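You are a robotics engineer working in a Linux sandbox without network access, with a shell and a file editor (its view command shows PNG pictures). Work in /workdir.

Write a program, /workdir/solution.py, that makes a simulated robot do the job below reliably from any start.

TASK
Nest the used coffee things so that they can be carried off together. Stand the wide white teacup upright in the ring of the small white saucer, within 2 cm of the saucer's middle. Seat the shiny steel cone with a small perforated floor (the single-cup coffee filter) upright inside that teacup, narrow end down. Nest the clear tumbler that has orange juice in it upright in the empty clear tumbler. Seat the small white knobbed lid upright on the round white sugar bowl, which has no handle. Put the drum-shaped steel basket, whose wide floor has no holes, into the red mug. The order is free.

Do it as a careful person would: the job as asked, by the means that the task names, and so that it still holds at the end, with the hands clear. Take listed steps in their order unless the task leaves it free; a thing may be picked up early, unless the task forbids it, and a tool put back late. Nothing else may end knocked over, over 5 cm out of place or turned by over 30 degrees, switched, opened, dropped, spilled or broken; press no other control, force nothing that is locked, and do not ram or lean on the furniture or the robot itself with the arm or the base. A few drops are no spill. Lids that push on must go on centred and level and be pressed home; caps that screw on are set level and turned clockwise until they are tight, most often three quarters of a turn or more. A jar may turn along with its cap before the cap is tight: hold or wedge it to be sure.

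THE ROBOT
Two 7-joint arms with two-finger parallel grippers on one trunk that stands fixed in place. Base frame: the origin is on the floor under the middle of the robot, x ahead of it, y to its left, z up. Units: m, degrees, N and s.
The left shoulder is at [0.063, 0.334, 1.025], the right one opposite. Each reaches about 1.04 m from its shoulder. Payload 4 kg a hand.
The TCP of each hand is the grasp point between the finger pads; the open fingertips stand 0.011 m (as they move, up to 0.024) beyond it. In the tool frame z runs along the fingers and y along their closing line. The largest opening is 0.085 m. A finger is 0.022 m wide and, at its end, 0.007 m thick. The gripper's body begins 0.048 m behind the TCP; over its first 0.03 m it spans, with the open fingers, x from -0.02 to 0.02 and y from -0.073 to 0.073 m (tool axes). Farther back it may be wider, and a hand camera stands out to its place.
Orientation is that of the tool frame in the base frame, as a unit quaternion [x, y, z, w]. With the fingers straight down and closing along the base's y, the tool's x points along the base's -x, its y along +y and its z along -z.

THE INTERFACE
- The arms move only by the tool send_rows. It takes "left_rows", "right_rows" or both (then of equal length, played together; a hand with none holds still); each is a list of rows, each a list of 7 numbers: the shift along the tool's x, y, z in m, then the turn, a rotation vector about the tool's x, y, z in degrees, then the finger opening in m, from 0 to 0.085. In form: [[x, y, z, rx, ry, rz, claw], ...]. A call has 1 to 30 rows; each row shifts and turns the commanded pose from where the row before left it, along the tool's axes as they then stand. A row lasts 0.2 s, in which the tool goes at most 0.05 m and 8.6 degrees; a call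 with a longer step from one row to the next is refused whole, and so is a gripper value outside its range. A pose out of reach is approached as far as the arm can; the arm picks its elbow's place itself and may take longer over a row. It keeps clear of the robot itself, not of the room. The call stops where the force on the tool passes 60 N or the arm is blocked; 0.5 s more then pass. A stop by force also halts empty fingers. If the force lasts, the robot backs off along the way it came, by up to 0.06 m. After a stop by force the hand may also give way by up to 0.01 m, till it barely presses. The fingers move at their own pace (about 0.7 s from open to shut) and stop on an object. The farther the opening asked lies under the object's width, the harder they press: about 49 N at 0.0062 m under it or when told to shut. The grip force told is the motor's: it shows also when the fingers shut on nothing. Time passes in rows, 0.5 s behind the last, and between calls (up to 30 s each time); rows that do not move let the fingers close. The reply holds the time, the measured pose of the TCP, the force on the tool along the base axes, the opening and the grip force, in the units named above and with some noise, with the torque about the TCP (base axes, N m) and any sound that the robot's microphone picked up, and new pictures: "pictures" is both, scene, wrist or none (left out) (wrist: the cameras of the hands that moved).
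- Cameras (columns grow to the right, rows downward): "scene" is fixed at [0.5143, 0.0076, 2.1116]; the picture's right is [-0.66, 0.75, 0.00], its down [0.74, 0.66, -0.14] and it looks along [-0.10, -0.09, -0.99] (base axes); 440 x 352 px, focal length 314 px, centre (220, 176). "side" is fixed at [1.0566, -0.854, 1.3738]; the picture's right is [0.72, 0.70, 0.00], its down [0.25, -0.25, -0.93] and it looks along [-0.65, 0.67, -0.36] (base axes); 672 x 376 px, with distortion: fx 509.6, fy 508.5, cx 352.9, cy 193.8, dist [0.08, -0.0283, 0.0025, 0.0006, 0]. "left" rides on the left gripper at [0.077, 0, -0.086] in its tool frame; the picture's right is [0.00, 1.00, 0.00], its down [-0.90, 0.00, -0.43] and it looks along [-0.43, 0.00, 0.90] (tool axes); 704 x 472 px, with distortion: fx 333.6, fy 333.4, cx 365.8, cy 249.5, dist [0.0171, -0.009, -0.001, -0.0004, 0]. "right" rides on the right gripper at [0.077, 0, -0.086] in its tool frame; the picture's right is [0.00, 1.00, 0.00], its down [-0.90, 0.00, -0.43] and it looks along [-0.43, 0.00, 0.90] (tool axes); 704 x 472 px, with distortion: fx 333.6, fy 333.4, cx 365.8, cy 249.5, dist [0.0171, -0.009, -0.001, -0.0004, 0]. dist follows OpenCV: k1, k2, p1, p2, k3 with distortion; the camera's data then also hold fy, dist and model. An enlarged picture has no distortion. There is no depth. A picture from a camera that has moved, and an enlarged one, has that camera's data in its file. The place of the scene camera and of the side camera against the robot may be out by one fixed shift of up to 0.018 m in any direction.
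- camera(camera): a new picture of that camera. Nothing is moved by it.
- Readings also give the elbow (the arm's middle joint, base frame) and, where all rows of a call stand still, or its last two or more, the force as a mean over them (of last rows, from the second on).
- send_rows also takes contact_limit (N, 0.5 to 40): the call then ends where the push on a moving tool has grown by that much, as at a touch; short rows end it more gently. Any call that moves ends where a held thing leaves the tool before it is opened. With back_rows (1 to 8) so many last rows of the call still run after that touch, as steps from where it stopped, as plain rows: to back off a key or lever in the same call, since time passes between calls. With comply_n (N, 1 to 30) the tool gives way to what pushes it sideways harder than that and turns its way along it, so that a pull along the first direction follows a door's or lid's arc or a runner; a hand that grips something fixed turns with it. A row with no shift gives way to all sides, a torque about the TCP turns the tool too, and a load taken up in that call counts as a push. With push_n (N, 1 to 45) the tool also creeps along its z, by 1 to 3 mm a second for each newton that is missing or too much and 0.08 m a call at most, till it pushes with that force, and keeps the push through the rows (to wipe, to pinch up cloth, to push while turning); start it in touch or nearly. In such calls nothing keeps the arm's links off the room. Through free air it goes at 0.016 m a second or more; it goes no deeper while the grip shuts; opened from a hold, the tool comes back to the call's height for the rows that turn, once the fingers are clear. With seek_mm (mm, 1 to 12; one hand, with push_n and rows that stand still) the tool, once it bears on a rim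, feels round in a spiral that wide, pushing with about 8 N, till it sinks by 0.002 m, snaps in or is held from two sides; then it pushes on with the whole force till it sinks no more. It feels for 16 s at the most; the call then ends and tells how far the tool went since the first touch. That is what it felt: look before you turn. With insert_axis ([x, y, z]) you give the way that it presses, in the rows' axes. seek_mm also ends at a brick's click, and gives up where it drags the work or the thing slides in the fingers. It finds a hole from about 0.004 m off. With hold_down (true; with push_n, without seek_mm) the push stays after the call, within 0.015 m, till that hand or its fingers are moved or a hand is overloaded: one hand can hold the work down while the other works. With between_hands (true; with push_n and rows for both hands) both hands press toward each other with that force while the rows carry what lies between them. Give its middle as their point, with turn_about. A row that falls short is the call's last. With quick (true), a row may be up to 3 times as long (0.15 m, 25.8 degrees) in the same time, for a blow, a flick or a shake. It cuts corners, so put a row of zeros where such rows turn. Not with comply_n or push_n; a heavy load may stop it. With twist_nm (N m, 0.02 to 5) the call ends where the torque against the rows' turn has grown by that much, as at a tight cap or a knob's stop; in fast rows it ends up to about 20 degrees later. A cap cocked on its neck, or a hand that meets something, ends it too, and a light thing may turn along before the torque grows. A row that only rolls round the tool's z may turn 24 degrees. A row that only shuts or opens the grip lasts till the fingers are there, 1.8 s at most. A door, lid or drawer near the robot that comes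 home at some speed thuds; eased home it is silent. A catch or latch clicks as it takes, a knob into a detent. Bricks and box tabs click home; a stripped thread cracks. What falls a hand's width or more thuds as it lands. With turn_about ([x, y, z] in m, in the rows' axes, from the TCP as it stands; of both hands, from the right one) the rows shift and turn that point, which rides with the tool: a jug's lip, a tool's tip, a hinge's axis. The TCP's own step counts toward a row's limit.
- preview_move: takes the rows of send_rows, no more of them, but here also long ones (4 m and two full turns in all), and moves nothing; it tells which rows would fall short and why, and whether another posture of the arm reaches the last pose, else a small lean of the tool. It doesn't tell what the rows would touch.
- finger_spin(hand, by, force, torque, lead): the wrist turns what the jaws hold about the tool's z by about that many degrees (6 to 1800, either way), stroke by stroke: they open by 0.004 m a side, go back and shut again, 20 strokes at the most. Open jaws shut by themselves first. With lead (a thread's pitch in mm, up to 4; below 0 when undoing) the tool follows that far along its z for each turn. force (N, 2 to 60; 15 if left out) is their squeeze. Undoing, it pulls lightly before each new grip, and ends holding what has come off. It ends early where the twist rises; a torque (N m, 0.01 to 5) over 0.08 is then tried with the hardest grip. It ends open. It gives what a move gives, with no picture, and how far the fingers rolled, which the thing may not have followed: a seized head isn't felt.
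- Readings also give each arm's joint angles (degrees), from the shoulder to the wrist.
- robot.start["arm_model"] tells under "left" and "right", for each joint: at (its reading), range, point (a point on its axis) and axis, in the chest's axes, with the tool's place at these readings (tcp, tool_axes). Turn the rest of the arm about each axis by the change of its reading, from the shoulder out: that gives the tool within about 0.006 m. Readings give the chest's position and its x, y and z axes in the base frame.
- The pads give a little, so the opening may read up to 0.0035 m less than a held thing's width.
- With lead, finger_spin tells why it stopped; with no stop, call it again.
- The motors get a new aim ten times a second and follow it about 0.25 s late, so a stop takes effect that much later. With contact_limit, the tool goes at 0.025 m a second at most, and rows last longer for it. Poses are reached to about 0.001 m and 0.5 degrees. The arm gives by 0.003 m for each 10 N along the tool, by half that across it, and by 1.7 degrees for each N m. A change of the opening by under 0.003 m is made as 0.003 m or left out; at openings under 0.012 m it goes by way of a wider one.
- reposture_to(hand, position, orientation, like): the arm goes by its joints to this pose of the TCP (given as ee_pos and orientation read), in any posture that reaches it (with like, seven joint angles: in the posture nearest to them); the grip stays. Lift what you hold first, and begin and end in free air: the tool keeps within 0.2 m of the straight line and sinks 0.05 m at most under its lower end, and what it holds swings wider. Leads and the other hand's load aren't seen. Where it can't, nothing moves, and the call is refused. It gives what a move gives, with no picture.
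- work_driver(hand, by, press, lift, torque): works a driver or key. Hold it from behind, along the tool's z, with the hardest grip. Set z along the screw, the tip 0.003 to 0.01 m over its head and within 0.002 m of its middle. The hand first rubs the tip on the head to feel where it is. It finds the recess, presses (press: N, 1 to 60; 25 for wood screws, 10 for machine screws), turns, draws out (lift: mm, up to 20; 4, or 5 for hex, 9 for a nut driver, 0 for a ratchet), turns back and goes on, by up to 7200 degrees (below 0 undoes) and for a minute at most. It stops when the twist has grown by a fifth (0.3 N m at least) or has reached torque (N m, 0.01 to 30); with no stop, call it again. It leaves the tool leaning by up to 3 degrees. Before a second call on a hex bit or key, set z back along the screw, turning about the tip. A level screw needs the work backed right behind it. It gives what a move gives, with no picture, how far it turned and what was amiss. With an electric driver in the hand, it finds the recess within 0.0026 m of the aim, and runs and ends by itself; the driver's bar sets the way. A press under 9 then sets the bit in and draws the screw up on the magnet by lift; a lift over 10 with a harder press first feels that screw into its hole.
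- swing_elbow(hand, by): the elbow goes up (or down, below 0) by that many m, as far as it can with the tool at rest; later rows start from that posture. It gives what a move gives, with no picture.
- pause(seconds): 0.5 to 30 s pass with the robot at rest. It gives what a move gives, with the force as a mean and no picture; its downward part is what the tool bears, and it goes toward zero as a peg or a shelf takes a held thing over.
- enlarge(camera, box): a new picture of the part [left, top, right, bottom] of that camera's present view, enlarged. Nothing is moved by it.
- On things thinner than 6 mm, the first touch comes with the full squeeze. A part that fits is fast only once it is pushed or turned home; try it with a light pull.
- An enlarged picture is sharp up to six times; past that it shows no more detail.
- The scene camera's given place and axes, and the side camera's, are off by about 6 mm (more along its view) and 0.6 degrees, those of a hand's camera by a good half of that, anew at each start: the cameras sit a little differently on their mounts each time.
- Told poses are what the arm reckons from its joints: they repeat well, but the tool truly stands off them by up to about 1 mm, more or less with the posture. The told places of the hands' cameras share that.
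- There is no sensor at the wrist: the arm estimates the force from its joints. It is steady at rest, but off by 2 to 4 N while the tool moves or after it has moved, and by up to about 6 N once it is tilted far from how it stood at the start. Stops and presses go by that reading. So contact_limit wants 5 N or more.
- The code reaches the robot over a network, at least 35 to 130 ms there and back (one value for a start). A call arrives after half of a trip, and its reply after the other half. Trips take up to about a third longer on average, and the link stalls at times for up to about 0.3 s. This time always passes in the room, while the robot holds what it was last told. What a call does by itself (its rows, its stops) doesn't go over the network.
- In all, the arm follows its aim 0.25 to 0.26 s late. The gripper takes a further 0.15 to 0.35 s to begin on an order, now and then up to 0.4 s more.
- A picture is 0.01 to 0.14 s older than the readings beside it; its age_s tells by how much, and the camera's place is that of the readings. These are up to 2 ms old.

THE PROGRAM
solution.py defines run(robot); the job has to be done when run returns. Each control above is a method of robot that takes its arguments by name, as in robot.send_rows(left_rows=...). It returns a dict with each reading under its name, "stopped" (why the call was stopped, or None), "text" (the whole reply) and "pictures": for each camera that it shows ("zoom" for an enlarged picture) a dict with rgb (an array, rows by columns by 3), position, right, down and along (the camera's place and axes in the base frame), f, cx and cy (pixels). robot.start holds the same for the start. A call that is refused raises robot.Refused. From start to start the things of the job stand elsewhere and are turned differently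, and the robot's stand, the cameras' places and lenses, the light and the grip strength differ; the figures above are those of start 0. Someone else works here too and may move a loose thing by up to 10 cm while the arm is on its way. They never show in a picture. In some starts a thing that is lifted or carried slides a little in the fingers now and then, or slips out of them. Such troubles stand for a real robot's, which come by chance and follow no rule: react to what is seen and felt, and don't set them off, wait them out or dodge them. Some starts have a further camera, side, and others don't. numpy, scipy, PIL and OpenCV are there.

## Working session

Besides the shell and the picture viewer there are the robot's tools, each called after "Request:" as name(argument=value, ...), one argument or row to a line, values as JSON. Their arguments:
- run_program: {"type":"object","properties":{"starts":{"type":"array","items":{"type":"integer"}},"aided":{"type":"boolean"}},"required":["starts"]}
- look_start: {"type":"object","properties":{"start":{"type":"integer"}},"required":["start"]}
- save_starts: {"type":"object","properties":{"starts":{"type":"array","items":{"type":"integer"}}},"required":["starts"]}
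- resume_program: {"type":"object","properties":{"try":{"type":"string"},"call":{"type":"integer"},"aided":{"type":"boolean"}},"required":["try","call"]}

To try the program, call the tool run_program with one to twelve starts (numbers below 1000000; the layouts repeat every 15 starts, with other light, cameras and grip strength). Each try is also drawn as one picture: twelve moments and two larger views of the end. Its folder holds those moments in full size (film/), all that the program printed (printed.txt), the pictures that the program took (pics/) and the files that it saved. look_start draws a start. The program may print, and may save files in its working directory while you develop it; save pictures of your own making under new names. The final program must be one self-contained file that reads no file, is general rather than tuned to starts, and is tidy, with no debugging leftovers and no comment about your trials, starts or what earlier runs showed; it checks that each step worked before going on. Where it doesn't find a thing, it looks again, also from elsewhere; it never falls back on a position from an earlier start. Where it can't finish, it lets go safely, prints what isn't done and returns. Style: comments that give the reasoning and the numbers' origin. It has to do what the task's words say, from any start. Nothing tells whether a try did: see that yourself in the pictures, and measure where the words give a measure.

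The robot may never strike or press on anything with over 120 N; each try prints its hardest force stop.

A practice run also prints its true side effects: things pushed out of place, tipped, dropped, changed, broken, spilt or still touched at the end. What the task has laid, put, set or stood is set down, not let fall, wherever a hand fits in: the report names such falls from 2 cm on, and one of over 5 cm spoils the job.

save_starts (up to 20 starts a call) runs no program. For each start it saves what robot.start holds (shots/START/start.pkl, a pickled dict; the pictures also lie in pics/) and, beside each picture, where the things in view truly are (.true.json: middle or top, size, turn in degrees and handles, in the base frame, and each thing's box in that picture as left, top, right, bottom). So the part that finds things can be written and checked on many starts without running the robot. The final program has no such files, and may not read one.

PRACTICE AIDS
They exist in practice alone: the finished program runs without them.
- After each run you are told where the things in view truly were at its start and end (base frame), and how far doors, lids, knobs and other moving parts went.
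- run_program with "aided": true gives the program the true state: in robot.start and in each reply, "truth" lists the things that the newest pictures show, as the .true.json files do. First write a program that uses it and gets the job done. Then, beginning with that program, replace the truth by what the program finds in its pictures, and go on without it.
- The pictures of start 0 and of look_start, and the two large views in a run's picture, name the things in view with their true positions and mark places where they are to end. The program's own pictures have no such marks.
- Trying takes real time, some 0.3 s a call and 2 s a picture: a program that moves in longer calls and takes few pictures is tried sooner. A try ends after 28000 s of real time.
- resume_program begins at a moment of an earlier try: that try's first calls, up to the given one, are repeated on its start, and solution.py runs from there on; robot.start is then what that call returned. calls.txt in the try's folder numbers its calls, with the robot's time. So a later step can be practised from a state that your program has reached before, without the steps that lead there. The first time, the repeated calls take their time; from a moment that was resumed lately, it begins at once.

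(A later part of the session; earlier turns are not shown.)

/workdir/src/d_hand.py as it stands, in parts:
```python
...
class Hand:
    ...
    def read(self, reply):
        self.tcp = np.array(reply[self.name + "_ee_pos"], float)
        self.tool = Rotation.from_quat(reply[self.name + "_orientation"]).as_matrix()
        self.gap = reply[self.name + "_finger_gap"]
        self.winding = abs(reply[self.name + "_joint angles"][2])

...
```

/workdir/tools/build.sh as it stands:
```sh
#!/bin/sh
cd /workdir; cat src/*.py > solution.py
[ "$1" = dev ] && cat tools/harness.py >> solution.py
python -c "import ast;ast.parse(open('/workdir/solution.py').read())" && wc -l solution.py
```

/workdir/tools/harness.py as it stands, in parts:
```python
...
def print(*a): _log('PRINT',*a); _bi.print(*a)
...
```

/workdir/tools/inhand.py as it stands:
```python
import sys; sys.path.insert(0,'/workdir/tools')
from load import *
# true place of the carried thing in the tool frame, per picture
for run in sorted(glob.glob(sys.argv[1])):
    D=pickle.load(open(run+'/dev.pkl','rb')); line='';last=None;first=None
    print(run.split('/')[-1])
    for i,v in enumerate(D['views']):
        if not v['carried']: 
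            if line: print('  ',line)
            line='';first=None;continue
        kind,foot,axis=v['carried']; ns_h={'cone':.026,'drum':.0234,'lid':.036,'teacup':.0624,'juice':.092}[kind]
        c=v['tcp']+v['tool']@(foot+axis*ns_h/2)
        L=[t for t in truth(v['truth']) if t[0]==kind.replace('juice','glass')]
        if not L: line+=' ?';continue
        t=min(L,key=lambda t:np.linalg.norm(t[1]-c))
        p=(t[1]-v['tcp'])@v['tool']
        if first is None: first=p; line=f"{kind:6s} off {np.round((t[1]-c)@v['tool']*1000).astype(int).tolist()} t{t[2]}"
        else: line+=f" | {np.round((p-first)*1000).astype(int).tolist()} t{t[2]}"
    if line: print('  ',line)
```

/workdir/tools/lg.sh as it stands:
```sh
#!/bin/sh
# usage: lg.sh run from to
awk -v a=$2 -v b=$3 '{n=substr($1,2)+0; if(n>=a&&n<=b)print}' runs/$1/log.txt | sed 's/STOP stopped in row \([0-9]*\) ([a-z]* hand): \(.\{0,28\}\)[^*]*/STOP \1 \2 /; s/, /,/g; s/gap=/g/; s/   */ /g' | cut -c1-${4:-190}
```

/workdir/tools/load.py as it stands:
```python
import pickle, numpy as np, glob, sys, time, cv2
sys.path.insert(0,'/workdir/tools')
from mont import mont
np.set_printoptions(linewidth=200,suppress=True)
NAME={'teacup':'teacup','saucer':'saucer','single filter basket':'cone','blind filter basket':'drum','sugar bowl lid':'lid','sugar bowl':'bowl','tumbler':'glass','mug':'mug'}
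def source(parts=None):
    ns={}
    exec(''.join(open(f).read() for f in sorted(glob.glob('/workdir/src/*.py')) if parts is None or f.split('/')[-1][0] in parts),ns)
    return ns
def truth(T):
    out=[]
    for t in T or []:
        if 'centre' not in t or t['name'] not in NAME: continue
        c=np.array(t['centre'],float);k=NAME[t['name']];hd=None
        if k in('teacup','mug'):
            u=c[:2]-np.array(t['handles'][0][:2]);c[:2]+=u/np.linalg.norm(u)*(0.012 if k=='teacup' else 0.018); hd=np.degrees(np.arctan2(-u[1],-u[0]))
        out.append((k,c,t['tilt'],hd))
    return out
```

```bash
cd /workdir; tools/lg.sh 016_start60 8 45 215 | sed 's/ j=\[[^]]*\]//' | head -52
```

```text
[8 225.8] r fingers<take n=3 p=[0.5543,-0.1941,0.9772] g0.078 gf=41.0 F=[0.5,1.1,1.4] 
[9 227.2] r move<lift n=4 p=[0.5545,-0.1943,0.9969] g0.078 gf=41.0 F=[-0.4,0.2,-3.0] *glass [0.555,-0.194,0.976] tilt 0 foot 0.93
[10 227.2] fit check_load<lift juice v[2] score 0.46 moved [0.7,-0.3,-0.7] tilt 0.2 | err [0.1,-1.0,-1.5] true tilt 0
[11 229.8] r move<lift n=5 p=[0.5542,-0.1939,1.0844] g0.078 gf=40.7 F=[-0.2,-0.8,-3.2] *glass [0.555,-0.194,1.063] tilt 0 foot 1.017
[12 229.8] fit check_load<lift juice v[3] score 0.44 moved [-0.6,-0.1,-1.6] tilt 0.1 | err [-1.6,-0.4,-1.9] true tilt 0
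[13 233.6] r move<travel n=11 p=[0.4085,-0.442,1.0852] g0.078 gf=40.7 F=[-0.6,0.9,-3.1] *glass [0.409,-0.442,1.064] tilt 0 foot 1.018
[14 233.6] fit check_load<_run0 juice v[4] score 0.47 moved [0.8,0.1,0.6] tilt 0.1 | err [-0.8,-0.3,0.1] true tilt 0
[14 233.6] fit confirm<_run0 glass v[4] score 0.56 moved [-0.4,-0.7,0.0] tilt 0.0 | err [-0.4,-0.7,-0.5] true tilt 0
[15 236.0] r move<travel n=3 p=[0.4815,-0.4422,1.0827] g0.078 gf=41.0 F=[-1.5,0.7,-2.5] *glass [0.482,-0.442,1.062] tilt 0 foot 1.015
[16 236.9] r move<_run0 n=1 p=[0.4815,-0.4425,1.0744] g0.078 gf=40.4 F=[-0.3,0.4,-3.1] *glass [0.482,-0.443,1.053] tilt 1 foot 1.007
[17 239.0] r feel<_run0 n=8 p=[0.4812,-0.443,1.0597] g0.078 gf=40.2 F=[-1.2,0.7,-2.6] *glass [0.482,-0.443,1.038] tilt 1 foot 0.992
[18 243.4] r play<wobble n=28 p=[0.4841,-0.443,1.0578] g0.078 gf=41.0 F=[-0.7,0.6,-1.4] STOP 19 the force on the tool change *glass [0.485,-0.443,1.036] tilt 1 foot 0.99 *glass [0.483,-0.442
[18 243.4] TRIAL (2.0,0.0) (1.5,0) before up z8 t1 d[1.0,-1.0] low t0 z0 | True z7.2 after up z6 t1 d[2.0,-1.0] low t1 z1
[19 246.0] r move<_run0 n=10 p=[0.4838,-0.4428,1.0869] g0.078 gf=41.2 F=[0.4,0.9,-3.7] *glass [0.485,-0.443,1.066] tilt 1 foot 1.019 *glass [0.482,-0.442,0.956] tilt 0 foot 0.91
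[20 246.0] fit check_load<put_back juice v[5] score 0.44 moved [0.9,0.5,-0.2] tilt 0.7 | err [-0.9,0.5,-0.9] true tilt 1
[21 249.6] r move<travel n=9 p=[0.5537,-0.1946,1.0842] g0.078 gf=40.7 F=[0.7,0.1,-1.9] *glass [0.555,-0.194,1.063] tilt 0 foot 1.017
[22 249.6] fit check_load<put_back juice v[6] score 0.43 moved [-0.2,0.3,-1.5] tilt 0.4 | err [-1.7,-0.8,-2.0] true tilt 0
[23 252.6] r move<lower n=7 p=[0.5538,-0.1946,0.9985] g0.078 gf=40.8 F=[-0.1,0.5,-3.2] *glass [0.555,-0.194,0.977] tilt 0 foot 0.931
[24 255.9] r feel<lower n=14 p=[0.5536,-0.1949,0.9773] g0.078 gf=40.4 F=[-0.6,0.7,-1.2] STOP 13 the force on the tool change *glass [0.554,-0.195,0.956] tilt 0 foot 0.91
[24 255.9] LOWER juice put_back True [-0.9,-0.3,-1.4]
[25 257.4] r fingers<let_go n=3 p=[0.5536,-0.1949,0.9772] g0.0852 gf=0.0 F=[-0.5,0.9,0.7] 
[26 259.0] r move<let_go n=5 p=[0.5531,-0.1953,1.026] g0.0852 gf=0.1 F=[-0.7,1.3,-0.5] 
[27 259.7] r move<rise n=1 p=[0.553,-0.1946,1.0401] g0.0852 gf=0.1 F=[-1.5,1.9,0.4] 
[28 260.6] r move<travel n=1 p=[0.5538,-0.1957,1.0662] g0.0852 gf=0.1 F=[0.1,0.4,-0.2] 
[29 260.6] fit confirm<take juice v[7] score 0.75 moved [-0.1,0.1,0.0] tilt 0.0 | err [-0.5,0.1,-0.5] true tilt 0
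[30 261.6] r move<take n=2 p=[0.5541,-0.1953,1.0259] g0.0852 gf=0.1 F=[-0.6,0.4,0.5] 
[31 261.6] fit confirm<take juice v[8] score 0.65 moved [-0.5,-0.1,0.0] tilt 0.0 | err [-1.0,-0.0,-0.5] true tilt 0
[32 262.5] r move<take n=1 p=[0.5522,-0.1944,1.0199] g0.0852 gf=0.2 F=[0.6,1.2,0.4] 
[33 265.2] r feel<take n=11 p=[0.5539,-0.1951,0.9765] g0.0852 gf=0.1 F=[-0.4,0.3,1.6] 
[34 267.5] r fingers<take n=3 p=[0.5535,-0.1953,0.9771] g0.078 gf=40.5 F=[-0.6,0.4,1.1] 
[35 268.8] r move<lift n=4 p=[0.5539,-0.1957,0.9979] g0.078 gf=39.9 F=[-0.3,-0.1,-3.3] *glass [0.555,-0.195,0.977] tilt 0 foot 0.931
[36 268.8] fit check_load<lift juice v[9] score 0.45 moved [0.5,-0.1,-1.1] tilt 0.4 | err [-1.1,-0.5,-1.8] true tilt 0
[37 271.5] r move<lift n=5 p=[0.5536,-0.1957,1.0839] g0.078 gf=40.5 F=[0.1,0.1,-4.8] *glass [0.554,-0.196,1.063] tilt 0 foot 1.017
[38 271.5] fit check_load<lift juice v[10] score 0.48 moved [0.5,-0.4,-0.3] tilt 0.8 | err [-0.4,0.2,-0.9] true tilt 0
[39 274.9] r move<travel n=10 p=[0.4381,-0.3932,1.0837] g0.0032 gf=1.7 F=[0.1,0.5,1.0] STOP 8 the held thing left the tool *glass [0.461,-0.224,0.948] tilt 87 foot 0.892
[39 274.9] Traceback (most recent call last):
[39 274.9] END [] 0.90953
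```

```bash
cd /workdir; sed -i 's/^MOUNT=.*/MOUNT=[0.000841, 0.000161, -0.004948, -0.003614, -0.001057, 0.001555]; COUNTER=0.91025/' tools/exp_ledge.py; tools/build.sh dev; cat tools/exp_ledge.py >> solution.py
```

```text
1115 solution.py
```

Request:
resume_program(
  try="015_start53",
  call=129,
  aided=true,
)

```text
start 53: the program ran to its end; ended at 773 s after 359 calls; force stops 0; side effects: glass tipped; spilled 33 ml or g; something was spilt; picture: runs/017_start53/film.png
truly, at the start (base frame, m): teacup middle [0.536, 0.519, 0.941], turned -90.0 degrees; saucer middle [0.58, 0.18, 0.92], turned -90.0 degrees; single filter basket middle [0.614, 0.041, 0.923], turned -49.0 degrees; teacup top [0.536, 0.531, 0.917], turned -90.0 degrees; sugar bowl lid middle [0.443, 0.032, 0.928], turned -89.0 degrees; sugar bowl middle [0.594, -0.123, 0.942], turned 4.0 degrees; tumbler middle [0.49, -0.188, 0.956], turned -179.0 degrees; tumbler middle [0.629, -0.404, 0.956], turned -150.0 degrees; blind filter basket middle [0.62, -0.239, 0.922], turned -3.0 degrees; mug middle [0.531, -0.555, 0.957], turned 33.0 degrees
truly, at the end (base frame, m): teacup middle [0.579, 0.17, 0.947], turned -103.0 degrees; saucer middle [0.58, 0.18, 0.92], turned -90.0 degrees; single filter basket middle [0.581, 0.181, 0.936], turned -49.0 degrees; teacup top [0.581, 0.182, 0.923], turned -103.0 degrees; sugar bowl lid middle [0.593, -0.123, 0.986], turned -89.0 degrees; sugar bowl middle [0.594, -0.123, 0.942], turned 4.0 degrees; tumbler middle [0.445, -0.07, 0.948], turned -165.0 degrees; tumbler middle [0.617, -0.41, 0.956], turned -143.0 degrees; blind filter basket middle [0.516, -0.565, 0.965], turned 27.0 degrees; mug middle [0.531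, -0.555, 0.957], turned 33.0 degrees; yellow microfibre cloth middle [0.773, -0.075, 0.915], its own corners [[0.682, 0.079, 0.916], [0.673, -0.214, 0.925], [0.867, -0.23, 0.914], [0.874, 0.073, 0.913]], 98% lying open; grinder brush middle [0.677, 0.651, 0.92], turned -88.0 degrees
truly, parts that move: power button slides from 0 (shut) to 2 (open) mm: -0 at the start, -0 to -0 on the way, -0 at the end; grind size dial turns from 0 (shut) to 120 (open) degrees: 60 at the start, 60 to 60 on the way, 60 at the end; steam knob turns from 0 (shut) to 90 (open) degrees: 0 at the start, 0 to 0 on the way, 0 at the end; top drawer slides from 0 (shut) to 475 (open) mm: 0 at the start, 0 to 0 on the way, 0 at the end; second drawer slides from 0 (shut) to 475 (open) mm: 0 at the start, 0 to 0 on the way, 0 at the end; base cupboard door turns from 0 (shut) to 108 (open) degrees: 0 at the start, 0 to 0 on the way, 0 at the end; steam wand turns from 0 (shut) to 38 (open) degrees: -0 at the start, -0 to -0 on the way, -0 at the end
tion.py", line 1145, in _run0
    job.take(hand,'juice',stance); top=job.things['glass'].top; job.lift(hand,top)
                                                                ~~~~~~~~^^^^^^^^^^
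  File "solution.py", line 931, in lift
    hand.move(np.r_[hand.tcp[:2], height], step=step)
    ~~~~~~~~~^^^^^^^^^^^^^^^^^^^^^^^^^^^^^^^^^^^^^^^^
  File "solution.py", line 543, in move
    raise Setback(f"the {self.name} arm was stopped: {stopped}")
<run_path>.Setback: the right arm was stopped: stopped in row 5 (right hand): the held thing left the tool; the commanded pose is now the measured one
```

```bash
cd /workdir; grep "TRIAL\|Setback" runs/017_start53/log.txt | cut -c1-170
```

```text
[18 238.5] TRIAL (2.0, 0.0) (1.5, 0) before up z9 t1 d[-1.0, -1.0] low t0 z0 | False z2.9 after up z3 t1 d[-1.0, -1.0] low t0 z0
[44 278.7] TRIAL (2.0, 0.0) (-1.5, 0) before up z18 t1 d[-4.0, -1.0] low t0 z0 | True z17.5 after up z18 t1 d[-4.0, -2.0] low t0 z0
[70 323.1] TRIAL (2.0, 0.0) (0, 1.5) before up z9 t1 d[-1.0, 1.0] low t0 z0 | False z0.6 after up z1 t0 d[0.0, 0.0] low t0 z0
[96 367.6] TRIAL (2.0, 0.0) (0, -1.5) before up z10 t1 d[-1.0, -2.0] low t1 z1 | False z1.7 after up z2 t0 d[0.0, 0.0] low t0 z0
[122 412.3] TRIAL (0.0, 0.0012) (1.5, 0) before up z8 t0 d[0.0, -1.0] low t0 z0 | False z3.1 after up z3 t1 d[0.0, -1.0] low t0 z0
[148 452.0] TRIAL (0.0, 0.0012) (-1.5, 0) before up z18 t1 d[-3.0, 0.0] low t0 z0 | True z18.0 after up z18 t0 d[-3.0, 0.0] low t0 z0
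[174 497.1] TRIAL (0.0, 0.0012) (0, 1.5) before up z9 t0 d[-1.0, 1.0] low t1 z0 | False z2.0 after up z3 t0 d[0.0, 0.0] low t0 z0
[200 541.5] TRIAL (0.0, 0.0012) (0, -1.5) before up z10 t0 d[0.0, -2.0] low t1 z0 | False z5.1 after up z6 t0 d[0.0, -1.0] low t0 z0
[236 593.7] TRIAL hop (1.5, 0) before up z9 t1 d[-1.0, -1.0] low t0 z0 | 5 z1.2 after up z1 t0 d[0.0, 0.0] low t0 z0
[274 646.1] TRIAL hop (-1.5, 0) before up z18 t1 d[-3.0, -1.0] low t0 z0 | 6 z16.6 after up z18 t4 d[-6.0, -1.0] low t0 z0
[308 696.0] TRIAL hop (0, 1.5) before up z9 t1 d[-1.0, 1.0] low t1 z0 | 4 z0.9 after up z1 t0 d[0.0, -1.0] low t0 z0
[340 744.0] TRIAL hop (0, -1.5) before up z10 t0 d[-1.0, -1.0] low t0 z0 | 3 z0.9 after up z1 t0 d[0.0, 0.0] low t0 z0
    raise Setback(f"the {self.name} arm was stopped: {stopped}")
<run_path>.Setback: the right arm was stopped: stopped in row 5 (right hand): the held thing left the tool; the commanded pose is now the measured one
```

```bash
cd /workdir; tools/lg.sh 017_start53 355 359 200 | sed 's/ j=\[[^]]*\]//' | head -8; python tools/inhand.py 'runs/017_*' | cut -c1-900; python -c "
import json
for f in ('start0/pics/000_scene.json',): print(open(f).read()[:300])"; ls start0/pics
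```

```text
[355 766.5] r feel<take n=11 p=[0.4833,-0.1806,0.9769] g0.0851 gf=0.1 F=[-0.2,-0.8,1.9] 
[356 768.6] r fingers<take n=3 p=[0.4832,-0.1805,0.9775] g0.0775 gf=39.2 F=[-1.2,-0.7,2.1] 
[357 770.0] r move<lift n=4 p=[0.4834,-0.1814,0.9975] g0.0775 gf=38.9 F=[-1.1,-0.7,-2.6] *glass [0.483,-0.181,0.976] tilt 0 foot 0.93
[358 770.0] fit check_load<lift juice v[86] score 0.56 moved [0.1,0.1,-0.3] tilt 0.6 | err [0.2,-0.8,-0.1] true tilt 0
[359 773.4] r move<lift n=5 p=[0.4832,-0.1805,1.0844] g0.0663 gf=1.3 F=[-0.3,-0.5,0.9] STOP 5 the held thing left the tool *glass [0.446,-0.071,0.948] tilt 87 foot 0.891
[359 773.4] Traceback (most recent call last):
[359 773.4] END [] 0.91025
017_start53
   juice  off [0, 0, 1] t0 | [0, 0, 0] t0 | [1, 0, -1] t0 | [1, 0, 0] t1 | [0, 0, 0] t1
   juice  off [1, 1, 1] t0 | [0, -1, 0] t0 | [0, -1, 0] t0 | [-1, -1, 0] t1 | [-1, -1, 0] t1
   juice  off [1, 0, 1] t0 | [0, 0, 0] t0 | [0, 0, -1] t0 | [-1, 0, -1] t0 | [0, 0, -1] t1
   juice  off [1, -1, 0] t0 | [0, 0, 0] t0 | [0, 0, 0] t0 | [0, 1, 0] t0 | [-1, 1, -1] t1
   juice  off [1, 0, 0] t0 | [0, 0, 0] t0 | [0, 0, -1] t0 | [0, 0, 0] t0 | [0, 0, 0] t0
   juice  off [0, 0, 0] t0 | [0, 0, 1] t0 | [0, -1, 0] t0 | [0, -1, 0] t0 | [1, 0, 0] t0
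   juice  off [1, 0, 0] t0 | [0, -1, 1] t0 | [0, 0, 0] t1 | [0, -1, 1] t0 | [-1, -1, -3] t1
   juice  off [1, 0, 0] t0 | [0, 0, 0] t0 | [0, 0, -6] t0 | [0, 0, -5] t0 | [1, 0, -7] t0
   juice  off [1, 1, 0] t0 | [0, 0, 0] t0 | [0, 0, -1] t0 | [0, 0, 0] t0 | [0, -1, -6] t1
   juice  off [1, 0, 0] t0 | [0, -1, 0] t0 | [0, 0, 0] t0 | [-4, 0, -1] t4 | [-3, 0, -1] t1
   juice  off [1, 0, 0] t0 | [0, 0, 0] t0 | [0, 1, -7] t0 | [0, 1, -6] t0 | [0, 0, -6] t1
   juice  off [1, 0, 1] t0 | [0, 0, -1] t0 | [-1, 0, 0] t0 | [0, 0, -1] t0 | [0, 0, 0] t0
   juice  off [0, -1, 0] t0
{"position": [0.5143, 0.0076, 2.1116], "right": [-0.662, 0.7495, 0.0], "down": [0.7423, 0.6556, -0.1382], "along": [-0.1036, -0.0915, -0.9904], "f": 313.5, "cx": 220.0, "cy": 176.0, "age_s": 0.038}
000_left.json
000_left.png
000_right.json
000_right.png
000_scene.json
000_scene.png
000_side.json
000_side.png
```

View /workdir/start0/pics/000_side.png

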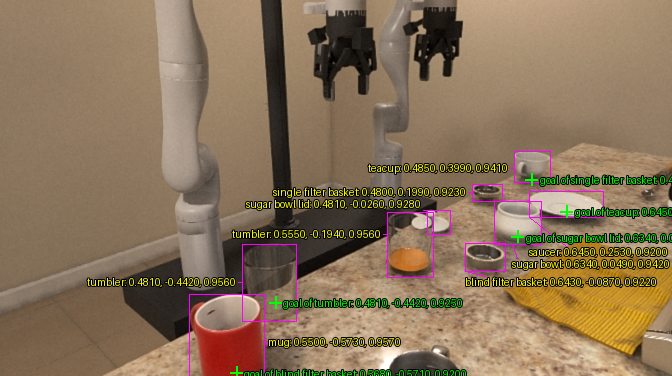

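```bash
cd /workdir; ls; wc -l src/*.py; cat tools/build.sh; cat src/a_geometry.py src/b_vision.py
```

```text
pics
runs
shots
solution.py
src
src_v1
start0
tools
view
  116 src/a_geometry.py
  159 src/b_vision.py
  148 src/c_search.py
  152 src/d_hand.py
  113 src/e_plan.py
  344 src/f_job.py
 1032 total
#!/bin/sh
cd /workdir; cat src/*.py > solution.py
[ "$1" = dev ] && cat tools/harness.py >> solution.py
python -c "import ast;ast.parse(open('/workdir/solution.py').read())" && wc -l solution.py
"""Nest the used coffee things.

All nine things are round, so each is found by the circles that its edges draw in the pictures of
the hand cameras. Every move of a thing goes the same way: look, grip, lift, look at how it hangs,
look at its host, lower it by feel, let go, and look whether it sits. A step that fails is begun
again from what is then seen. Units are m, degrees and N, in the base frame.
"""
from collections import namedtuple
from contextlib import suppress
from itertools import combinations, product

import cv2
import numpy as np
from scipy import ndimage
from scipy.spatial.transform import Rotation

UP = np.array([0.0, 0.0, 1.0])

# ---------------------------------------------------------------------------------------------
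# The things
# ---------------------------------------------------------------------------------------------

# Sizes as triangulated from hand camera pictures. rings: (radius, height over the foot) of the
# circles that show as edges, the rim first. halves: for each ring, 1 if only its near half shows
# and -1 if only its far half. mouth: the radius of the opening through which a basket's lower
# rings show. handle: (reach from the axis, height of its top).
Shape = namedtuple("Shape", "label radius height rings halves mouth handle", defaults=[[0], None, None])
TUMBLER_RIM = [(0.0400, 0.0912), (0.0374, 0.0918)]
SHAPES = {
    "saucer": Shape("saucer", 0.075, 0.021, [(0.0747, 0.0200)]),
    "teacup": Shape("teacup", 0.044, 0.0624, [(0.0440, 0.0620), (0.0412, 0.0620)], handle=(0.069, 0.055)),
    "bowl": Shape("sugar bowl", 0.0445, 0.065, [(0.0387, 0.0650), (0.0353, 0.0650), (0.0448, 0.0330)]),
    "lid": Shape("lid", 0.0395, 0.036, [(0.0390, 0.0095), (0.0095, 0.0320)]),
    "mug": Shape("red mug", 0.040, 0.095, [(0.0384, 0.0945), (0.0360, 0.0945)], handle=(0.077, 0.082)),
    "juice": Shape("tumbler with juice", 0.040, 0.092,
                   TUMBLER_RIM + [(0.0321, 0.0253), (0.0348, 0.0015)], halves=[0, 0, -1, 1]),
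    "glass": Shape("empty tumbler", 0.040, 0.092, TUMBLER_RIM),
    "cone": Shape("cone filter", 0.0345, 0.026,
                  [(0.0340, 0.0260), (0.0297, 0.0255), (0.0283, 0.0155), (0.0195, 0.0080)], mouth=0.029),
    "drum": Shape("drum basket", 0.0345, 0.0234,
                  [(0.0343, 0.0235), (0.0293, 0.0230), (0.0260, 0.0030)], mouth=0.029),
}


def unit(v):
    return v / np.linalg.norm(v, axis=-1, keepdims=True)


def heading(degrees):
    """The level unit vector, or vectors, at that angle from the base's x."""
    a = np.radians(degrees)
    return np.stack([np.cos(a), np.sin(a), np.zeros_like(a)], axis=-1)


def bearing(v):
    return np.degrees(np.arctan2(v[1], v[0]))


def apart(a, b):
    """The distance as seen from above."""
    return np.linalg.norm((a - b)[..., :2], axis=-1)


def turn_between(a, b):
    """The least rotation that brings direction a onto direction b."""
    return Rotation.align_vectors(b, a)[0].as_matrix()


class Thing:
    """Where a thing is: the middle of its foot, its axis and the bearing of its handle."""

    def __init__(self, kind, foot, axis=UP, handle=None):
        self.kind, self.shape = kind, SHAPES[kind]
        self.foot, self.axis, self.handle = np.array(foot, float), np.array(axis, float), handle

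    def at(self, height):
        return self.foot + height * self.axis

    def shifted(self, by):
        return Thing(self.kind, self.foot + by, self.axis, self.handle)

    @property
    def top(self):
        return self.at(self.shape.height)

    @property
    def tilt(self):
        return np.degrees(np.arccos(min(1.0, self.axis[2])))


# ---------------------------------------------------------------------------------------------
# The hand's shape
# ---------------------------------------------------------------------------------------------

CAMERA_IN_TOOL = np.array([0.077, 0.0, -0.086])
OPEN = 0.085


def fingertip(gap):
    """How far the fingertips stand beyond the TCP: they swing on 0.057 m links, from 0.024 m
    when nearly shut to 0.011 m when open."""
    return 0.024 - 0.0572 * (1 - np.sqrt(1 - ((gap - 0.012) / 0.1144) ** 2))


def box_corners(xs, ys, zs):
    return np.array(list(product(xs, ys, zs)))


def finger_parts(gap):
    """Both fingers as convex pieces (their corners in the tool frame): pad, knuckle and link."""
    end, inner = fingertip(gap), gap / 2
    sections = [box_corners((-0.011, 0.011), (inner, inner + 0.011), [end]),
                box_corners((-0.012, 0.012), (inner, inner + 0.014), [end - 0.033]),
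                box_corners((-0.018, 0.018), (inner - 0.002, inner + 0.026), [end - 0.050]),
                box_corners((-0.020, 0.020), (0.005, 0.073), [-0.070])]
    return [np.vstack(pair) * [1, side, 1] for pair in zip(sections, sections[1:]) for side in (1, -1)]


# ---------------------------------------------------------------------------------------------
# Seeing
# ---------------------------------------------------------------------------------------------

class View:
    """A hand camera's picture, with its geometry and the directions of its edges."""

    def __init__(self, picture, hand, tcp, tool, gap, mount):
        self.rgb, self.hand = picture["rgb"], hand
        self.matrix = np.array([[picture["f"], 0, picture["cx"]],
                                [0, picture.get("fy", picture["f"]), picture["cy"]], [0, 0, 1.0]])
        self.distortion = np.array(picture.get("dist", np.zeros(5)), float)
        self.told_place = np.array(picture["position"], float)
        self.told_axes = Rotation.from_matrix(
            np.column_stack([picture["right"], picture["down"], picture["along"]])).as_matrix()
        self.set_mount(mount)
        # In logarithms an edge is as strong in shade as in light; 16 levels keep the grain of
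        # the darkest parts down.
        self.log = np.log(self.rgb.astype(np.float32) + 16)
        self.edges = edge_directions(self.log)
        self.free = np.ones(self.rgb.shape[:2], np.float32)
        for part in finger_parts(gap):
            self.hide(tcp + part @ tool.T)

    def set_mount(self, mount):
        """Correct the told pose by a shift and a turn (radians) in the camera's own axes."""
        self.place = self.told_place + self.told_axes @ mount[:3]
        self.axes = self.told_axes @ Rotation.from_rotvec(mount[3:]).as_matrix()

    def hide(self, points):
        """Leave out the part of the picture that the hull of these points covers."""
        hull = cv2.convexHull(self.project(points).astype(np.int32))
        cv2.fillConvexPoly(self.free, hull, 0)
        cv2.polylines(self.free, [hull], True, 0, 6)

    def project(self, points):
        c = ((points - self.place) @ self.axes).astype(np.float32)
        # The lens model holds only near the picture, so far points are kept just outside of it.
        x, y = (np.clip(c[..., i] / np.maximum(c[..., 2], 1e-3), -1.6, 1.6) for i in (0, 1))
        k1, k2, p1, p2, k3 = self.distortion.tolist()
        (fx, _, cx), (_, fy, cy), _ = self.matrix.tolist()
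        r2 = x * x + y * y
        k = 1 + r2 * (k1 + r2 * (k2 + r2 * k3))
        return np.stack([fx * (x * k + 2 * p1 * x * y + p2 * (r2 + 2 * x * x)) + cx,
                         fy * (y * k + 2 * p2 * x * y + p1 * (r2 + 2 * y * y)) + cy], axis=-1)

    def rays(self, pixels):
        flat = cv2.undistortPoints(np.array(pixels, float).reshape(-1, 1, 2), self.matrix, self.distortion)
        return np.column_stack([flat.reshape(-1, 2), np.ones(len(flat))])

    def sees(self, point):
        """Whether the point is in the picture and seen from less than 50 degrees off the plumb."""
        return unit(self.place - point)[2] > 0.64 and sample(self.free, self.project(point[None])) > 0.5

    def along_edges(self, pixels, tangents):
        """For each pixel, how well an edge runs along the tangent (-1 to 1), and whether it is in view."""
        u, v = tangents[..., 0], tangents[..., 1]
        field, free = sample(self.edges, pixels), sample(self.free, pixels)
        return free * (field[..., 0] * (v * v - u * u) - field[..., 1] * 2 * u * v) / (u * u + v * v + 1e-9), free


def sample(image, pixels):
    values = cv2.remap(image, pixels.reshape(-1, pixels.shape[-2], 2), None, cv2.INTER_LINEAR)
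    return values.reshape(pixels.shape[:-1] + image.shape[2:])


def edge_directions(image):
    """The direction across the edge at each pixel, as cosine and sine of twice its angle.

    Dividing by the contrast round about lets a faint rim count like a strong one, and still leaves
    a crest on the edge's middle. Slopes under 2 % a pixel are grain and fade out.
    """
    du, dv = cv2.Scharr(image, -1, 1, 0) / 32, cv2.Scharr(image, -1, 0, 1) / 32
    uu, vv, uv = (du * du).mean(2), (dv * dv).mean(2), (du * dv).mean(2)
    power = uu + vv
    scale = 0.7 * power + 0.3 * cv2.GaussianBlur(power, (0, 0), 2.0) + 0.02 ** 2
    return np.dstack([(uu - vv) / scale, 2 * uv / scale])


def circles(rings, feet, axes, count=72):
    """Points on the rings for each pose: an array of poses by rings by count by 3."""
    first = unit(np.cross([0.0, 1.0, 0.0], axes))
    turn = heading(np.linspace(0, 360, count, endpoint=False))
    spokes = turn @ np.stack([first, np.cross(axes, first), axes], axis=1)
    radii, heights = np.array(rings).T[:, :, None, None]
    return feet[:, None, None] + radii * spokes[:, None] + heights * axes[:, None, None]


def showing(shape, points, axis, eye):
    """Which points of its rings the thing leaves in sight of the eye."""
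    spokes, ways = points - points.mean(1, keepdims=True), eye - points
    if shape.mouth:
        # Follow each ray up to the plane of the mouth.
        depths = shape.height - np.array(shape.rings)[:, 1:]
        exits = spokes + ways * (depths / (ways @ axis))[..., None] - depths[..., None] * axis
        return (depths < 0.002) | (np.linalg.norm(exits, axis=-1) < shape.mouth)
    return np.array(shape.halves)[:, None] * (spokes * ways).sum(-1) >= 0


def ring_evidence(shape, feet, axes, views):
    """For each pose, how well the shape's rings lie on edges: about 0.7 for a match and 0 for granite."""
    points, total, seen = circles(shape.rings, feet, axes), 0.0, 0.0
    for view in views:
        pixels = view.project(points)
        agree, free = view.along_edges(pixels, np.roll(pixels, 1, 2) - np.roll(pixels, -1, 2))
        # What the thing hides of itself is worked out for the first pose alone: the others lie near it.
        shown = showing(shape, points[0], axes[0], view.place)
        total, seen = total + (agree * shown).mean((1, 2)), seen + (free * shown).mean((1, 2))
    # The added fifth of a view keeps a short arc from scoring like a whole ring.
    return total / (seen + 0.2)


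def fit(thing, views, shift, rise=0.0, tilt=0.0):
    """The pose near the thing's that fits the views best, and its evidence.

    shift, rise and tilt tell how far the pose may well be off. A cloud of poses is drawn, then
    drawn again round its best members, which copes with the side peaks that double edges make.
    """
    pivot = thing.shape.rings[0][1]
    spread = np.array([shift, shift, rise, np.radians(tilt), np.radians(tilt)])
    random = np.random.default_rng(0)
    size = 150 * 2 ** (np.count_nonzero(spread) - 2)

    def poses(steps):
        axes = unit(thing.axis + (steps * spread)[:, 3:] @ np.eye(3)[:2])
        return thing.at(pivot) + (steps * spread)[:, :3] - pivot * axes, axes

    best = np.zeros((1, 5))
    steps = random.normal(size=(4 * size, 5))
    for _ in range(9):
        steps = np.vstack([best, steps * (spread > 0)])
        # The small pull toward the first guess settles what the picture leaves open.
        merit = ring_evidence(thing.shape, *poses(steps), views) - 0.004 * (steps ** 2).sum(1)
        best = steps[np.argsort(-merit)[:size // 12]]
        steps = best[random.integers(len(best), size=size)] + 0.7 * random.multivariate_normal(
            np.zeros(5), np.cov(best.T) + 1e-4 * np.eye(5), size)
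    feet, axes = poses(best.mean(0, keepdims=True))
    return Thing(thing.kind, feet[0], axes[0], thing.handle), ring_evidence(thing.shape, feet, axes, views)[0]


def fit_held(thing, view, drop, tilt):
    """Like fit, for a thing that was gripped in this pose and may have slid down by up to that drop.

    One picture hardly tells near from small. The fingers centre the thing, so holding the fit to
    within a millimetre of their middle settles that.
    """
    return max((fit(thing.shifted(-depth * UP), [view], 0.0007, 0.003, tilt) for depth in np.arange(0, drop, 0.008)),
               key=lambda result: result[1])


def convincing(thing, evidence, share=1.0):
    """Whether the evidence reaches that share of what tells the thing from granite and other things.

    In a survey, crockery and glass score over 0.65 and their likenesses under 0.5. Steel mirrors
    its surroundings, so it scores less: over 0.45, against 0.3.
    """
    return evidence > share * (0.37 if thing.shape.mouth else 0.52)
```

```bash
cd /workdir; cat src/c_search.py src/d_hand.py
```

```text
def calibrate(views):
    """Each camera's true place on its mount, and the counter's height, from the granite's speckle.

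    A speck that two pictures show must come out at one point of the counter. The unknowns are held
    to the errors stated for this robot: 3 mm and 0.3 degrees for a mount, and a fraction of a
    millimetre for each posture of the arm. Returns (mounts, height), or None with too few specks.
    """
    sift = cv2.SIFT_create(nfeatures=2500, contrastThreshold=0.012, enable_precise_upscale=True)
    specks = []
    for view in views:
        # Vivid colour is cloth or crockery, which lies above the counter.
        stone = cv2.cvtColor(cv2.blur(view.rgb, (9, 9)), cv2.COLOR_RGB2HSV)[..., 1] < 170
        keys, looks = sift.detectAndCompute(cv2.cvtColor(view.rgb, cv2.COLOR_RGB2GRAY),
                                            (stone * view.free).astype(np.uint8))
        specks.append((view.rays([key.pt for key in keys]), looks) if len(keys) > 1 else None)
    pairs, rays = [], []
    for a, b in combinations([i for i, found in enumerate(specks) if found], 2):
        matches = [first for first, second in cv2.BFMatcher().knnMatch(specks[a][1], specks[b][1], k=2)
                   if first.distance < 0.7 * second.distance]
        for match in sorted(matches, key=lambda m: m.distance)[:150]:
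            pairs.append((a, b))
            rays.append((specks[a][0][match.queryIdx], specks[b][0][match.trainIdx]))
    if len(pairs) < 200:
        return None
    pairs, rays = np.array(pairs), np.array(rays)
    is_right = [int(view.hand == "right") for view in views]
    told_places = np.array([view.told_place for view in views])
    told_axes = np.array([view.told_axes for view in views])

    def misses(x):
        """In pixels. x holds the height, the two mounts and each view's own error."""
        fixes = x[1:13].reshape(2, 6)[is_right] + x[13:].reshape(-1, 6)
        places = (told_places + np.einsum("nij,nj->ni", told_axes, fixes[:, :3]))[pairs]
        axes = (told_axes @ Rotation.from_rotvec(fixes[:, 3:]).as_matrix())[pairs]
        ways = np.einsum("nkij,nkj->nki", axes, rays)
        depths = (x[0] - places[..., 2]) / ways[..., 2]
        hits = places + ways * depths[..., None]
        return (hits[:, 0, :2] - hits[:, 1, :2]) / depths.mean(1, keepdims=True) * views[0].matrix[0, 0]

    def agreeing(x, pixels):
        return np.count_nonzero(np.linalg.norm(misses(x), axis=1) < pixels)

    prior = np.r_[np.inf, np.tile(np.repeat([0.003, 0.005], 3), 2),
                  np.tile(np.repeat([0.0004, 0.0007], 3), len(views))] ** -2.0
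    x = max((np.r_[height, np.zeros(len(prior) - 1)] for height in np.arange(0.6, 1.1, 0.005)),
            key=lambda guess: agreeing(guess, 8))
    # Gauss-Newton steps, each less forgiving of false matches than the last.
    for noise in (8, 4, 2, 1, 0.5, 0.3, 0.3, 0.3):
        miss = misses(x)
        weights = np.repeat(1 / (noise ** 2 + (miss ** 2).sum(1)), 2)
        slopes = np.array([(misses(x + nudge) - miss).ravel() / 1e-6 for nudge in 1e-6 * np.eye(len(x))])
        x = x - np.linalg.solve((slopes * weights) @ slopes.T + np.diag(prior),
                                (slopes * weights) @ miss.ravel() + prior * x)
    return ({"left": x[1:7], "right": x[7:13]}, x[0]) if agreeing(x, 1) >= 200 else None


def rim_candidates(shape, views, counter, middle, reach):
    """The likeliest places on the counter, within reach (x, y) of the middle, for that shape's rim."""
    cell, (radius, height) = 0.0015, shape.rings[0]
    x, y = (np.arange(m - r - radius, m + r + radius, cell) for m, r in zip(middle, reach))
    plane = np.stack([*np.meshgrid(x, y), np.full((len(y), len(x)), counter + height)], axis=-1)
    # Redrawn on the rim's plane, the rim is the same circle in every view, so the views add up.
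    total = np.zeros(plane.shape, np.float32)
    for view in views:
        pixels = view.project(plane)
        free = cv2.erode(sample(view.free, pixels), None) * (unit(view.place - plane)[..., 2] > 0.64)
        total += np.dstack([edge_directions(sample(view.log, pixels)), np.ones_like(free)]) * free[..., None]
    half = int(radius / cell) + 3
    v, u = np.mgrid[-half:half + 1, -half:half + 1] * cell
    band = np.exp(-0.5 * ((np.hypot(u, v) - radius) / 0.001) ** 2)
    twice = 2 * np.arctan2(v, u)
    cosine, sine, seen = (cv2.filter2D(total[..., i], -1, band * wave / band.sum(), borderType=cv2.BORDER_CONSTANT)
                          for i, wave in enumerate((np.cos(twice), np.sin(twice), 1.0)))
    score = (cosine + sine) / (seen + 0.5)
    peaks = (score == ndimage.maximum_filter(score, 21)) & (score > 0.2)
    return (plane[peaks] - height * UP)[np.argsort(-score[peaks])[:6]]


def colour_share(points, normals, views, test):
    """The share of these surface points, where they face a camera, whose colour passes the test."""
    passed = weight = 0.0
    for view in views:
        pixels = view.project(points)
        facing = sample(view.free, pixels) * np.maximum(0, (unit(view.place - points) * normals).sum(1))
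        passed += (facing * test(*(sample(view.rgb, pixels).T + 10.0))).sum()
        weight += facing.sum()
    return passed / (weight + 1e-6)


def colours_fit(thing, views):
    """Mug and tumblers have rims of nearly one size, and the juice is as wide as a basket, so colour decides.

    On granite, red is under 1.5 times green and green under 1.5 times blue, whatever the light.
    """
    spokes = heading(np.arange(0, 360, 15))
    red = colour_share(thing.at(0.06) + 0.039 * spokes, spokes, views,
                       lambda r, g, b: (r > 1.5 * g) & (r * b > 1.15 * g * g))
    orange = colour_share(thing.at(0.015) + 0.012 * spokes, UP, views,
                          lambda r, g, b: (r > 3 * b) & (g > 1.5 * b))
    if thing.kind == "mug":
        return red > 0.5
    return red < 0.5 and (orange > 0.5) == (thing.kind == "juice")


def handle_bearing(cup, views):
    """From above, the teacup's handle is a strap 0.01 m wide whose two edges run out from the wall."""
    reach, height = cup.shape.handle
    bearings = np.arange(0, 360, 3)
    out, across = heading(bearings)[:, None], heading(bearings + 90)[:, None]
    along = np.linspace(cup.shape.radius + 0.005, reach - 0.007, 8)[:, None]
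    score = 0.0
    for view, side in product(views, (0.005, -0.005)):
        points = cup.at(height - 0.004) + along * out + side * across
        pixels = view.project(points)
        score += view.along_edges(pixels, view.project(points + 0.002 * out) - pixels)[0].sum(1)
    return bearings[np.argmax(ndimage.gaussian_filter1d(score, 1, mode="wrap"))]


def floor_is_bare(mug, view):
    """Whether a view from above shows the empty mug's floor.

    Its shaded edge is then less than half as bright as the white wall beside it (a step of over
    0.7 in logarithms). With a basket over it, the step is under 0.45.
    """
    points = circles([(0.032, 0.007), (0.036, 0.007)], mug.foot[None], mug.axis[None])[0]
    floor, wall = np.median(sample(view.log, view.project(points)).mean(-1), axis=1)
    return wall - floor > 0.55


def search(kind, views, counter, middle, reach, others):
    """The thing of that kind that these views show upright on the counter, clear of the others, or None."""
    best, best_score = None, 0.0
    for foot in rim_candidates(SHAPES[kind], views, counter, middle, reach):
        near = [view for view in views if view.sees(foot + SHAPES[kind].height * UP)]
        if len(near) < 2 or any(apart(foot, other.foot) < other.shape.radius for other in others):
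            continue
        thing, score = fit(Thing(kind, foot), near, 0.002)
        # The baskets share their flange: only the rings inside of it tell them apart.
        twin = {"cone": "drum", "drum": "cone"}.get(kind)
        if twin and fit(Thing(twin, foot), near, 0.002)[1] > score:
            continue
        if score > best_score and convincing(thing, score) and colours_fit(thing, near):
            best, best_score = thing, score
            if kind == "teacup":
                thing.handle = handle_bearing(thing, near)
    return best


# ---------------------------------------------------------------------------------------------
# Moving
# ---------------------------------------------------------------------------------------------

UPPER_ARM, FOREARM, WRIST = 0.4208, 0.3143, 0.3095  # link lengths, from the robot's arm model
SHOULDERS = {"left": np.array([0.063, 0.334, 1.025]), "right": np.array([0.063, -0.334, 1.025])}
FINGERS_DOWN = np.diag([-1.0, 1.0, -1.0])


class Setback(Exception):
    """A step did not work out; the job goes on from a fresh look."""


def tool_frame(yaw, pitch=0.0, roll=0.0):
    """Fingers down, turned by yaw. Pitch tips them toward the camera's side, roll toward a finger's."""
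    return (Rotation.from_euler("z", yaw, degrees=True).as_matrix() @ FINGERS_DOWN
            @ Rotation.from_euler("YX", [pitch, roll], degrees=True).as_matrix())


class Hand:
    """One arm, moved to poses that are given in the base frame."""

    def __init__(self, robot, name):
        self.robot, self.name, self.shoulder = robot, name, SHOULDERS[name]
        self.side = np.sign(self.shoulder[1])
        self.mount = np.zeros(6)
        self.read(robot.start)
        self.gap_asked = min(self.gap, OPEN)
        # Kind, foot and axis of the held thing in the tool frame: as it was gripped, and as last seen.
        self.gripped = self.carried = None

    def read(self, reply):
        self.tcp = np.array(reply[self.name + "_ee_pos"], float)
        self.tool = Rotation.from_quat(reply[self.name + "_orientation"]).as_matrix()
        self.gap = reply[self.name + "_finger_gap"]
        self.winding = abs(reply[self.name + "_joint angles"][2])

    def in_base(self, kind, foot, axis):
        return Thing(kind, self.tcp + self.tool @ foot, self.tool @ axis)

    @property
    def load(self):
        """The held thing as it now hangs, or None."""
        return self.carried and self.in_base(*self.carried)

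    @load.setter
    def load(self, thing):
        self.carried = thing and (thing.kind, (thing.foot - self.tcp) @ self.tool, thing.axis @ self.tool)

    def pose_for(self, foot, tool):
        """TCP and tool axes, near those given, at which the load stands upright with its foot there."""
        _, foot_in_tool, axis_in_tool = self.carried
        tool = turn_between(tool @ axis_in_tool, UP) @ tool
        return foot - tool @ foot_in_tool, tool

    def view(self, reply=None):
        reply = reply or self.robot.camera(camera=self.name)
        return View(reply["pictures"][self.name], self.name, self.tcp, self.tool, self.gap, self.mount)

    def angles(self, tcp, tool):
        """Yaw, pitch and roll. The wrist's stop lies where the yaw is the arm's own bearing, so the
        yaw is counted up from there and a turn between two poses never crosses it."""
        yaw, pitch, roll = Rotation.from_matrix(tool @ FINGERS_DOWN).as_euler("ZYX", degrees=True)
        arm = bearing(tcp - self.shoulder)
        return np.array([arm + (yaw - arm) % 360, pitch, -roll])

    def reaches(self, tcp, tool):
        """With the elbow up: the arm stays just short of straight, the wrist within its 117 degrees of bend."""
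        to_wrist = tcp - WRIST * tool[:, 2] - self.shoulder
        span = np.linalg.norm(to_wrist)
        if not 0.3 < span < UPPER_ARM + FOREARM - 0.01:
            return False
        slope = np.arcsin(to_wrist[2] / span) - np.arccos(
            (FOREARM ** 2 + span ** 2 - UPPER_ARM ** 2) / (2 * FOREARM * span))
        forearm = np.cos(slope) * heading(bearing(to_wrist)) + np.sin(slope) * UP
        return forearm @ tool[:, 2] > np.cos(np.radians(114))

    def leaned(self, tcp, tool):
        """The tool's axes, with the fingers leaning outward as little as it takes to reach the point."""
        hinge = heading(bearing(tcp - self.shoulder) - 90)
        for lean in range(0, 40, 2):
            tried = Rotation.from_rotvec(lean * hinge, degrees=True).as_matrix() @ tool
            if self.reaches(tcp, tried):
                return tried
        return tool

    def send(self, rows, **options):
        """Play the rows; returns why they were stopped, or None."""
        for first in range(0, len(rows), 30):
            reply = self.robot.send_rows(**{self.name + "_rows": rows[first:first + 30]}, **options)
            self.read(reply)
            if reply["stopped"]:
                return reply["stopped"]
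        return None

    def rows_to(self, tcp, tool, shares):
        """Rows that end at these shares of the straight way to the pose."""
        start, goal = self.angles(self.tcp, self.tool), self.angles(tcp, tool)
        rows, place, axes = [], self.tcp, self.tool
        for share in shares:
            next_place = self.tcp + share * (tcp - self.tcp)
            next_axes = tool_frame(*(start + share * (goal - start)))
            turn = Rotation.from_matrix(axes.T @ next_axes).as_rotvec(degrees=True)
            rows.append([*((next_place - place) @ axes).tolist(), *turn.tolist(), float(self.gap_asked)])
            place, axes = next_place, next_axes
        return rows

    def move(self, tcp, tool=None, step=0.045):
        """Go through free air, by at most that step a row."""
        tool = self.leaned(tcp, self.tool if tool is None else tool)
        turn = np.abs(self.angles(tcp, tool) - self.angles(self.tcp, self.tool)).sum()
        count = max(np.linalg.norm(tcp - self.tcp) / step, turn / 8.4)
        # A load is eased in and out, on a cosine whose top speed is pi / 2 times its mean.
        count = int(count * (np.pi / 2 if self.carried else 1)) + 1
        shares = np.arange(1, count + 1) / count
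        stopped = self.send(self.rows_to(tcp, tool, (1 - np.cos(np.pi * shares)) / 2 if self.carried else shares))
        if stopped:
            raise Setback(f"the {self.name} arm was stopped: {stopped}")
        if np.linalg.norm(tcp - self.tcp) > 0.01:
            raise Setback(f"the {self.name} arm fell short")

    def feel(self, tcp, tool=None, step=0.002):
        """Go slowly till the pose or a touch; returns whether something was touched.

        6 N lies just above the noise of the force reading.
        """
        count = int(np.linalg.norm(tcp - self.tcp) / step) + 1
        rows = self.rows_to(tcp, self.tool if tool is None else tool, np.arange(1, count + 1) / count)
        return bool(self.send(rows, contact_limit=6))

    def fingers(self, gap):
        self.gap_asked = gap
        self.send([[0, 0, 0, 0, 0, 0, gap]] * 3)

    def bed_in(self):
        """Press the load straight down with 4 N while turning it 10 degrees and back about the plumb."""
        plumb = self.tool[2]
        self.send([[0, 0, 0, *(turn * plumb).tolist(), self.gap_asked] for turn in [1.25] * 8 + [-1.25] * 8],
                  push_n=4, insert_axis=(-plumb).tolist())

    def unwind(self):
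        """Go back to the plain posture, with the whole arm in one upright plane.

        While the upper arm stands upright, joints 1 and 3 turn about one line and can creep against
        each other till one meets its stop.
        """
        plain = [float(-self.side * bearing(self.tcp - self.shoulder)), 15, 0, 70, 0, 95, 0]
        with suppress(self.robot.Refused):
            self.read(self.robot.reposture_to(hand=self.name, position=self.tcp.tolist(), like=plain,
                                              orientation=Rotation.from_matrix(self.tool).as_quat().tolist()))
```

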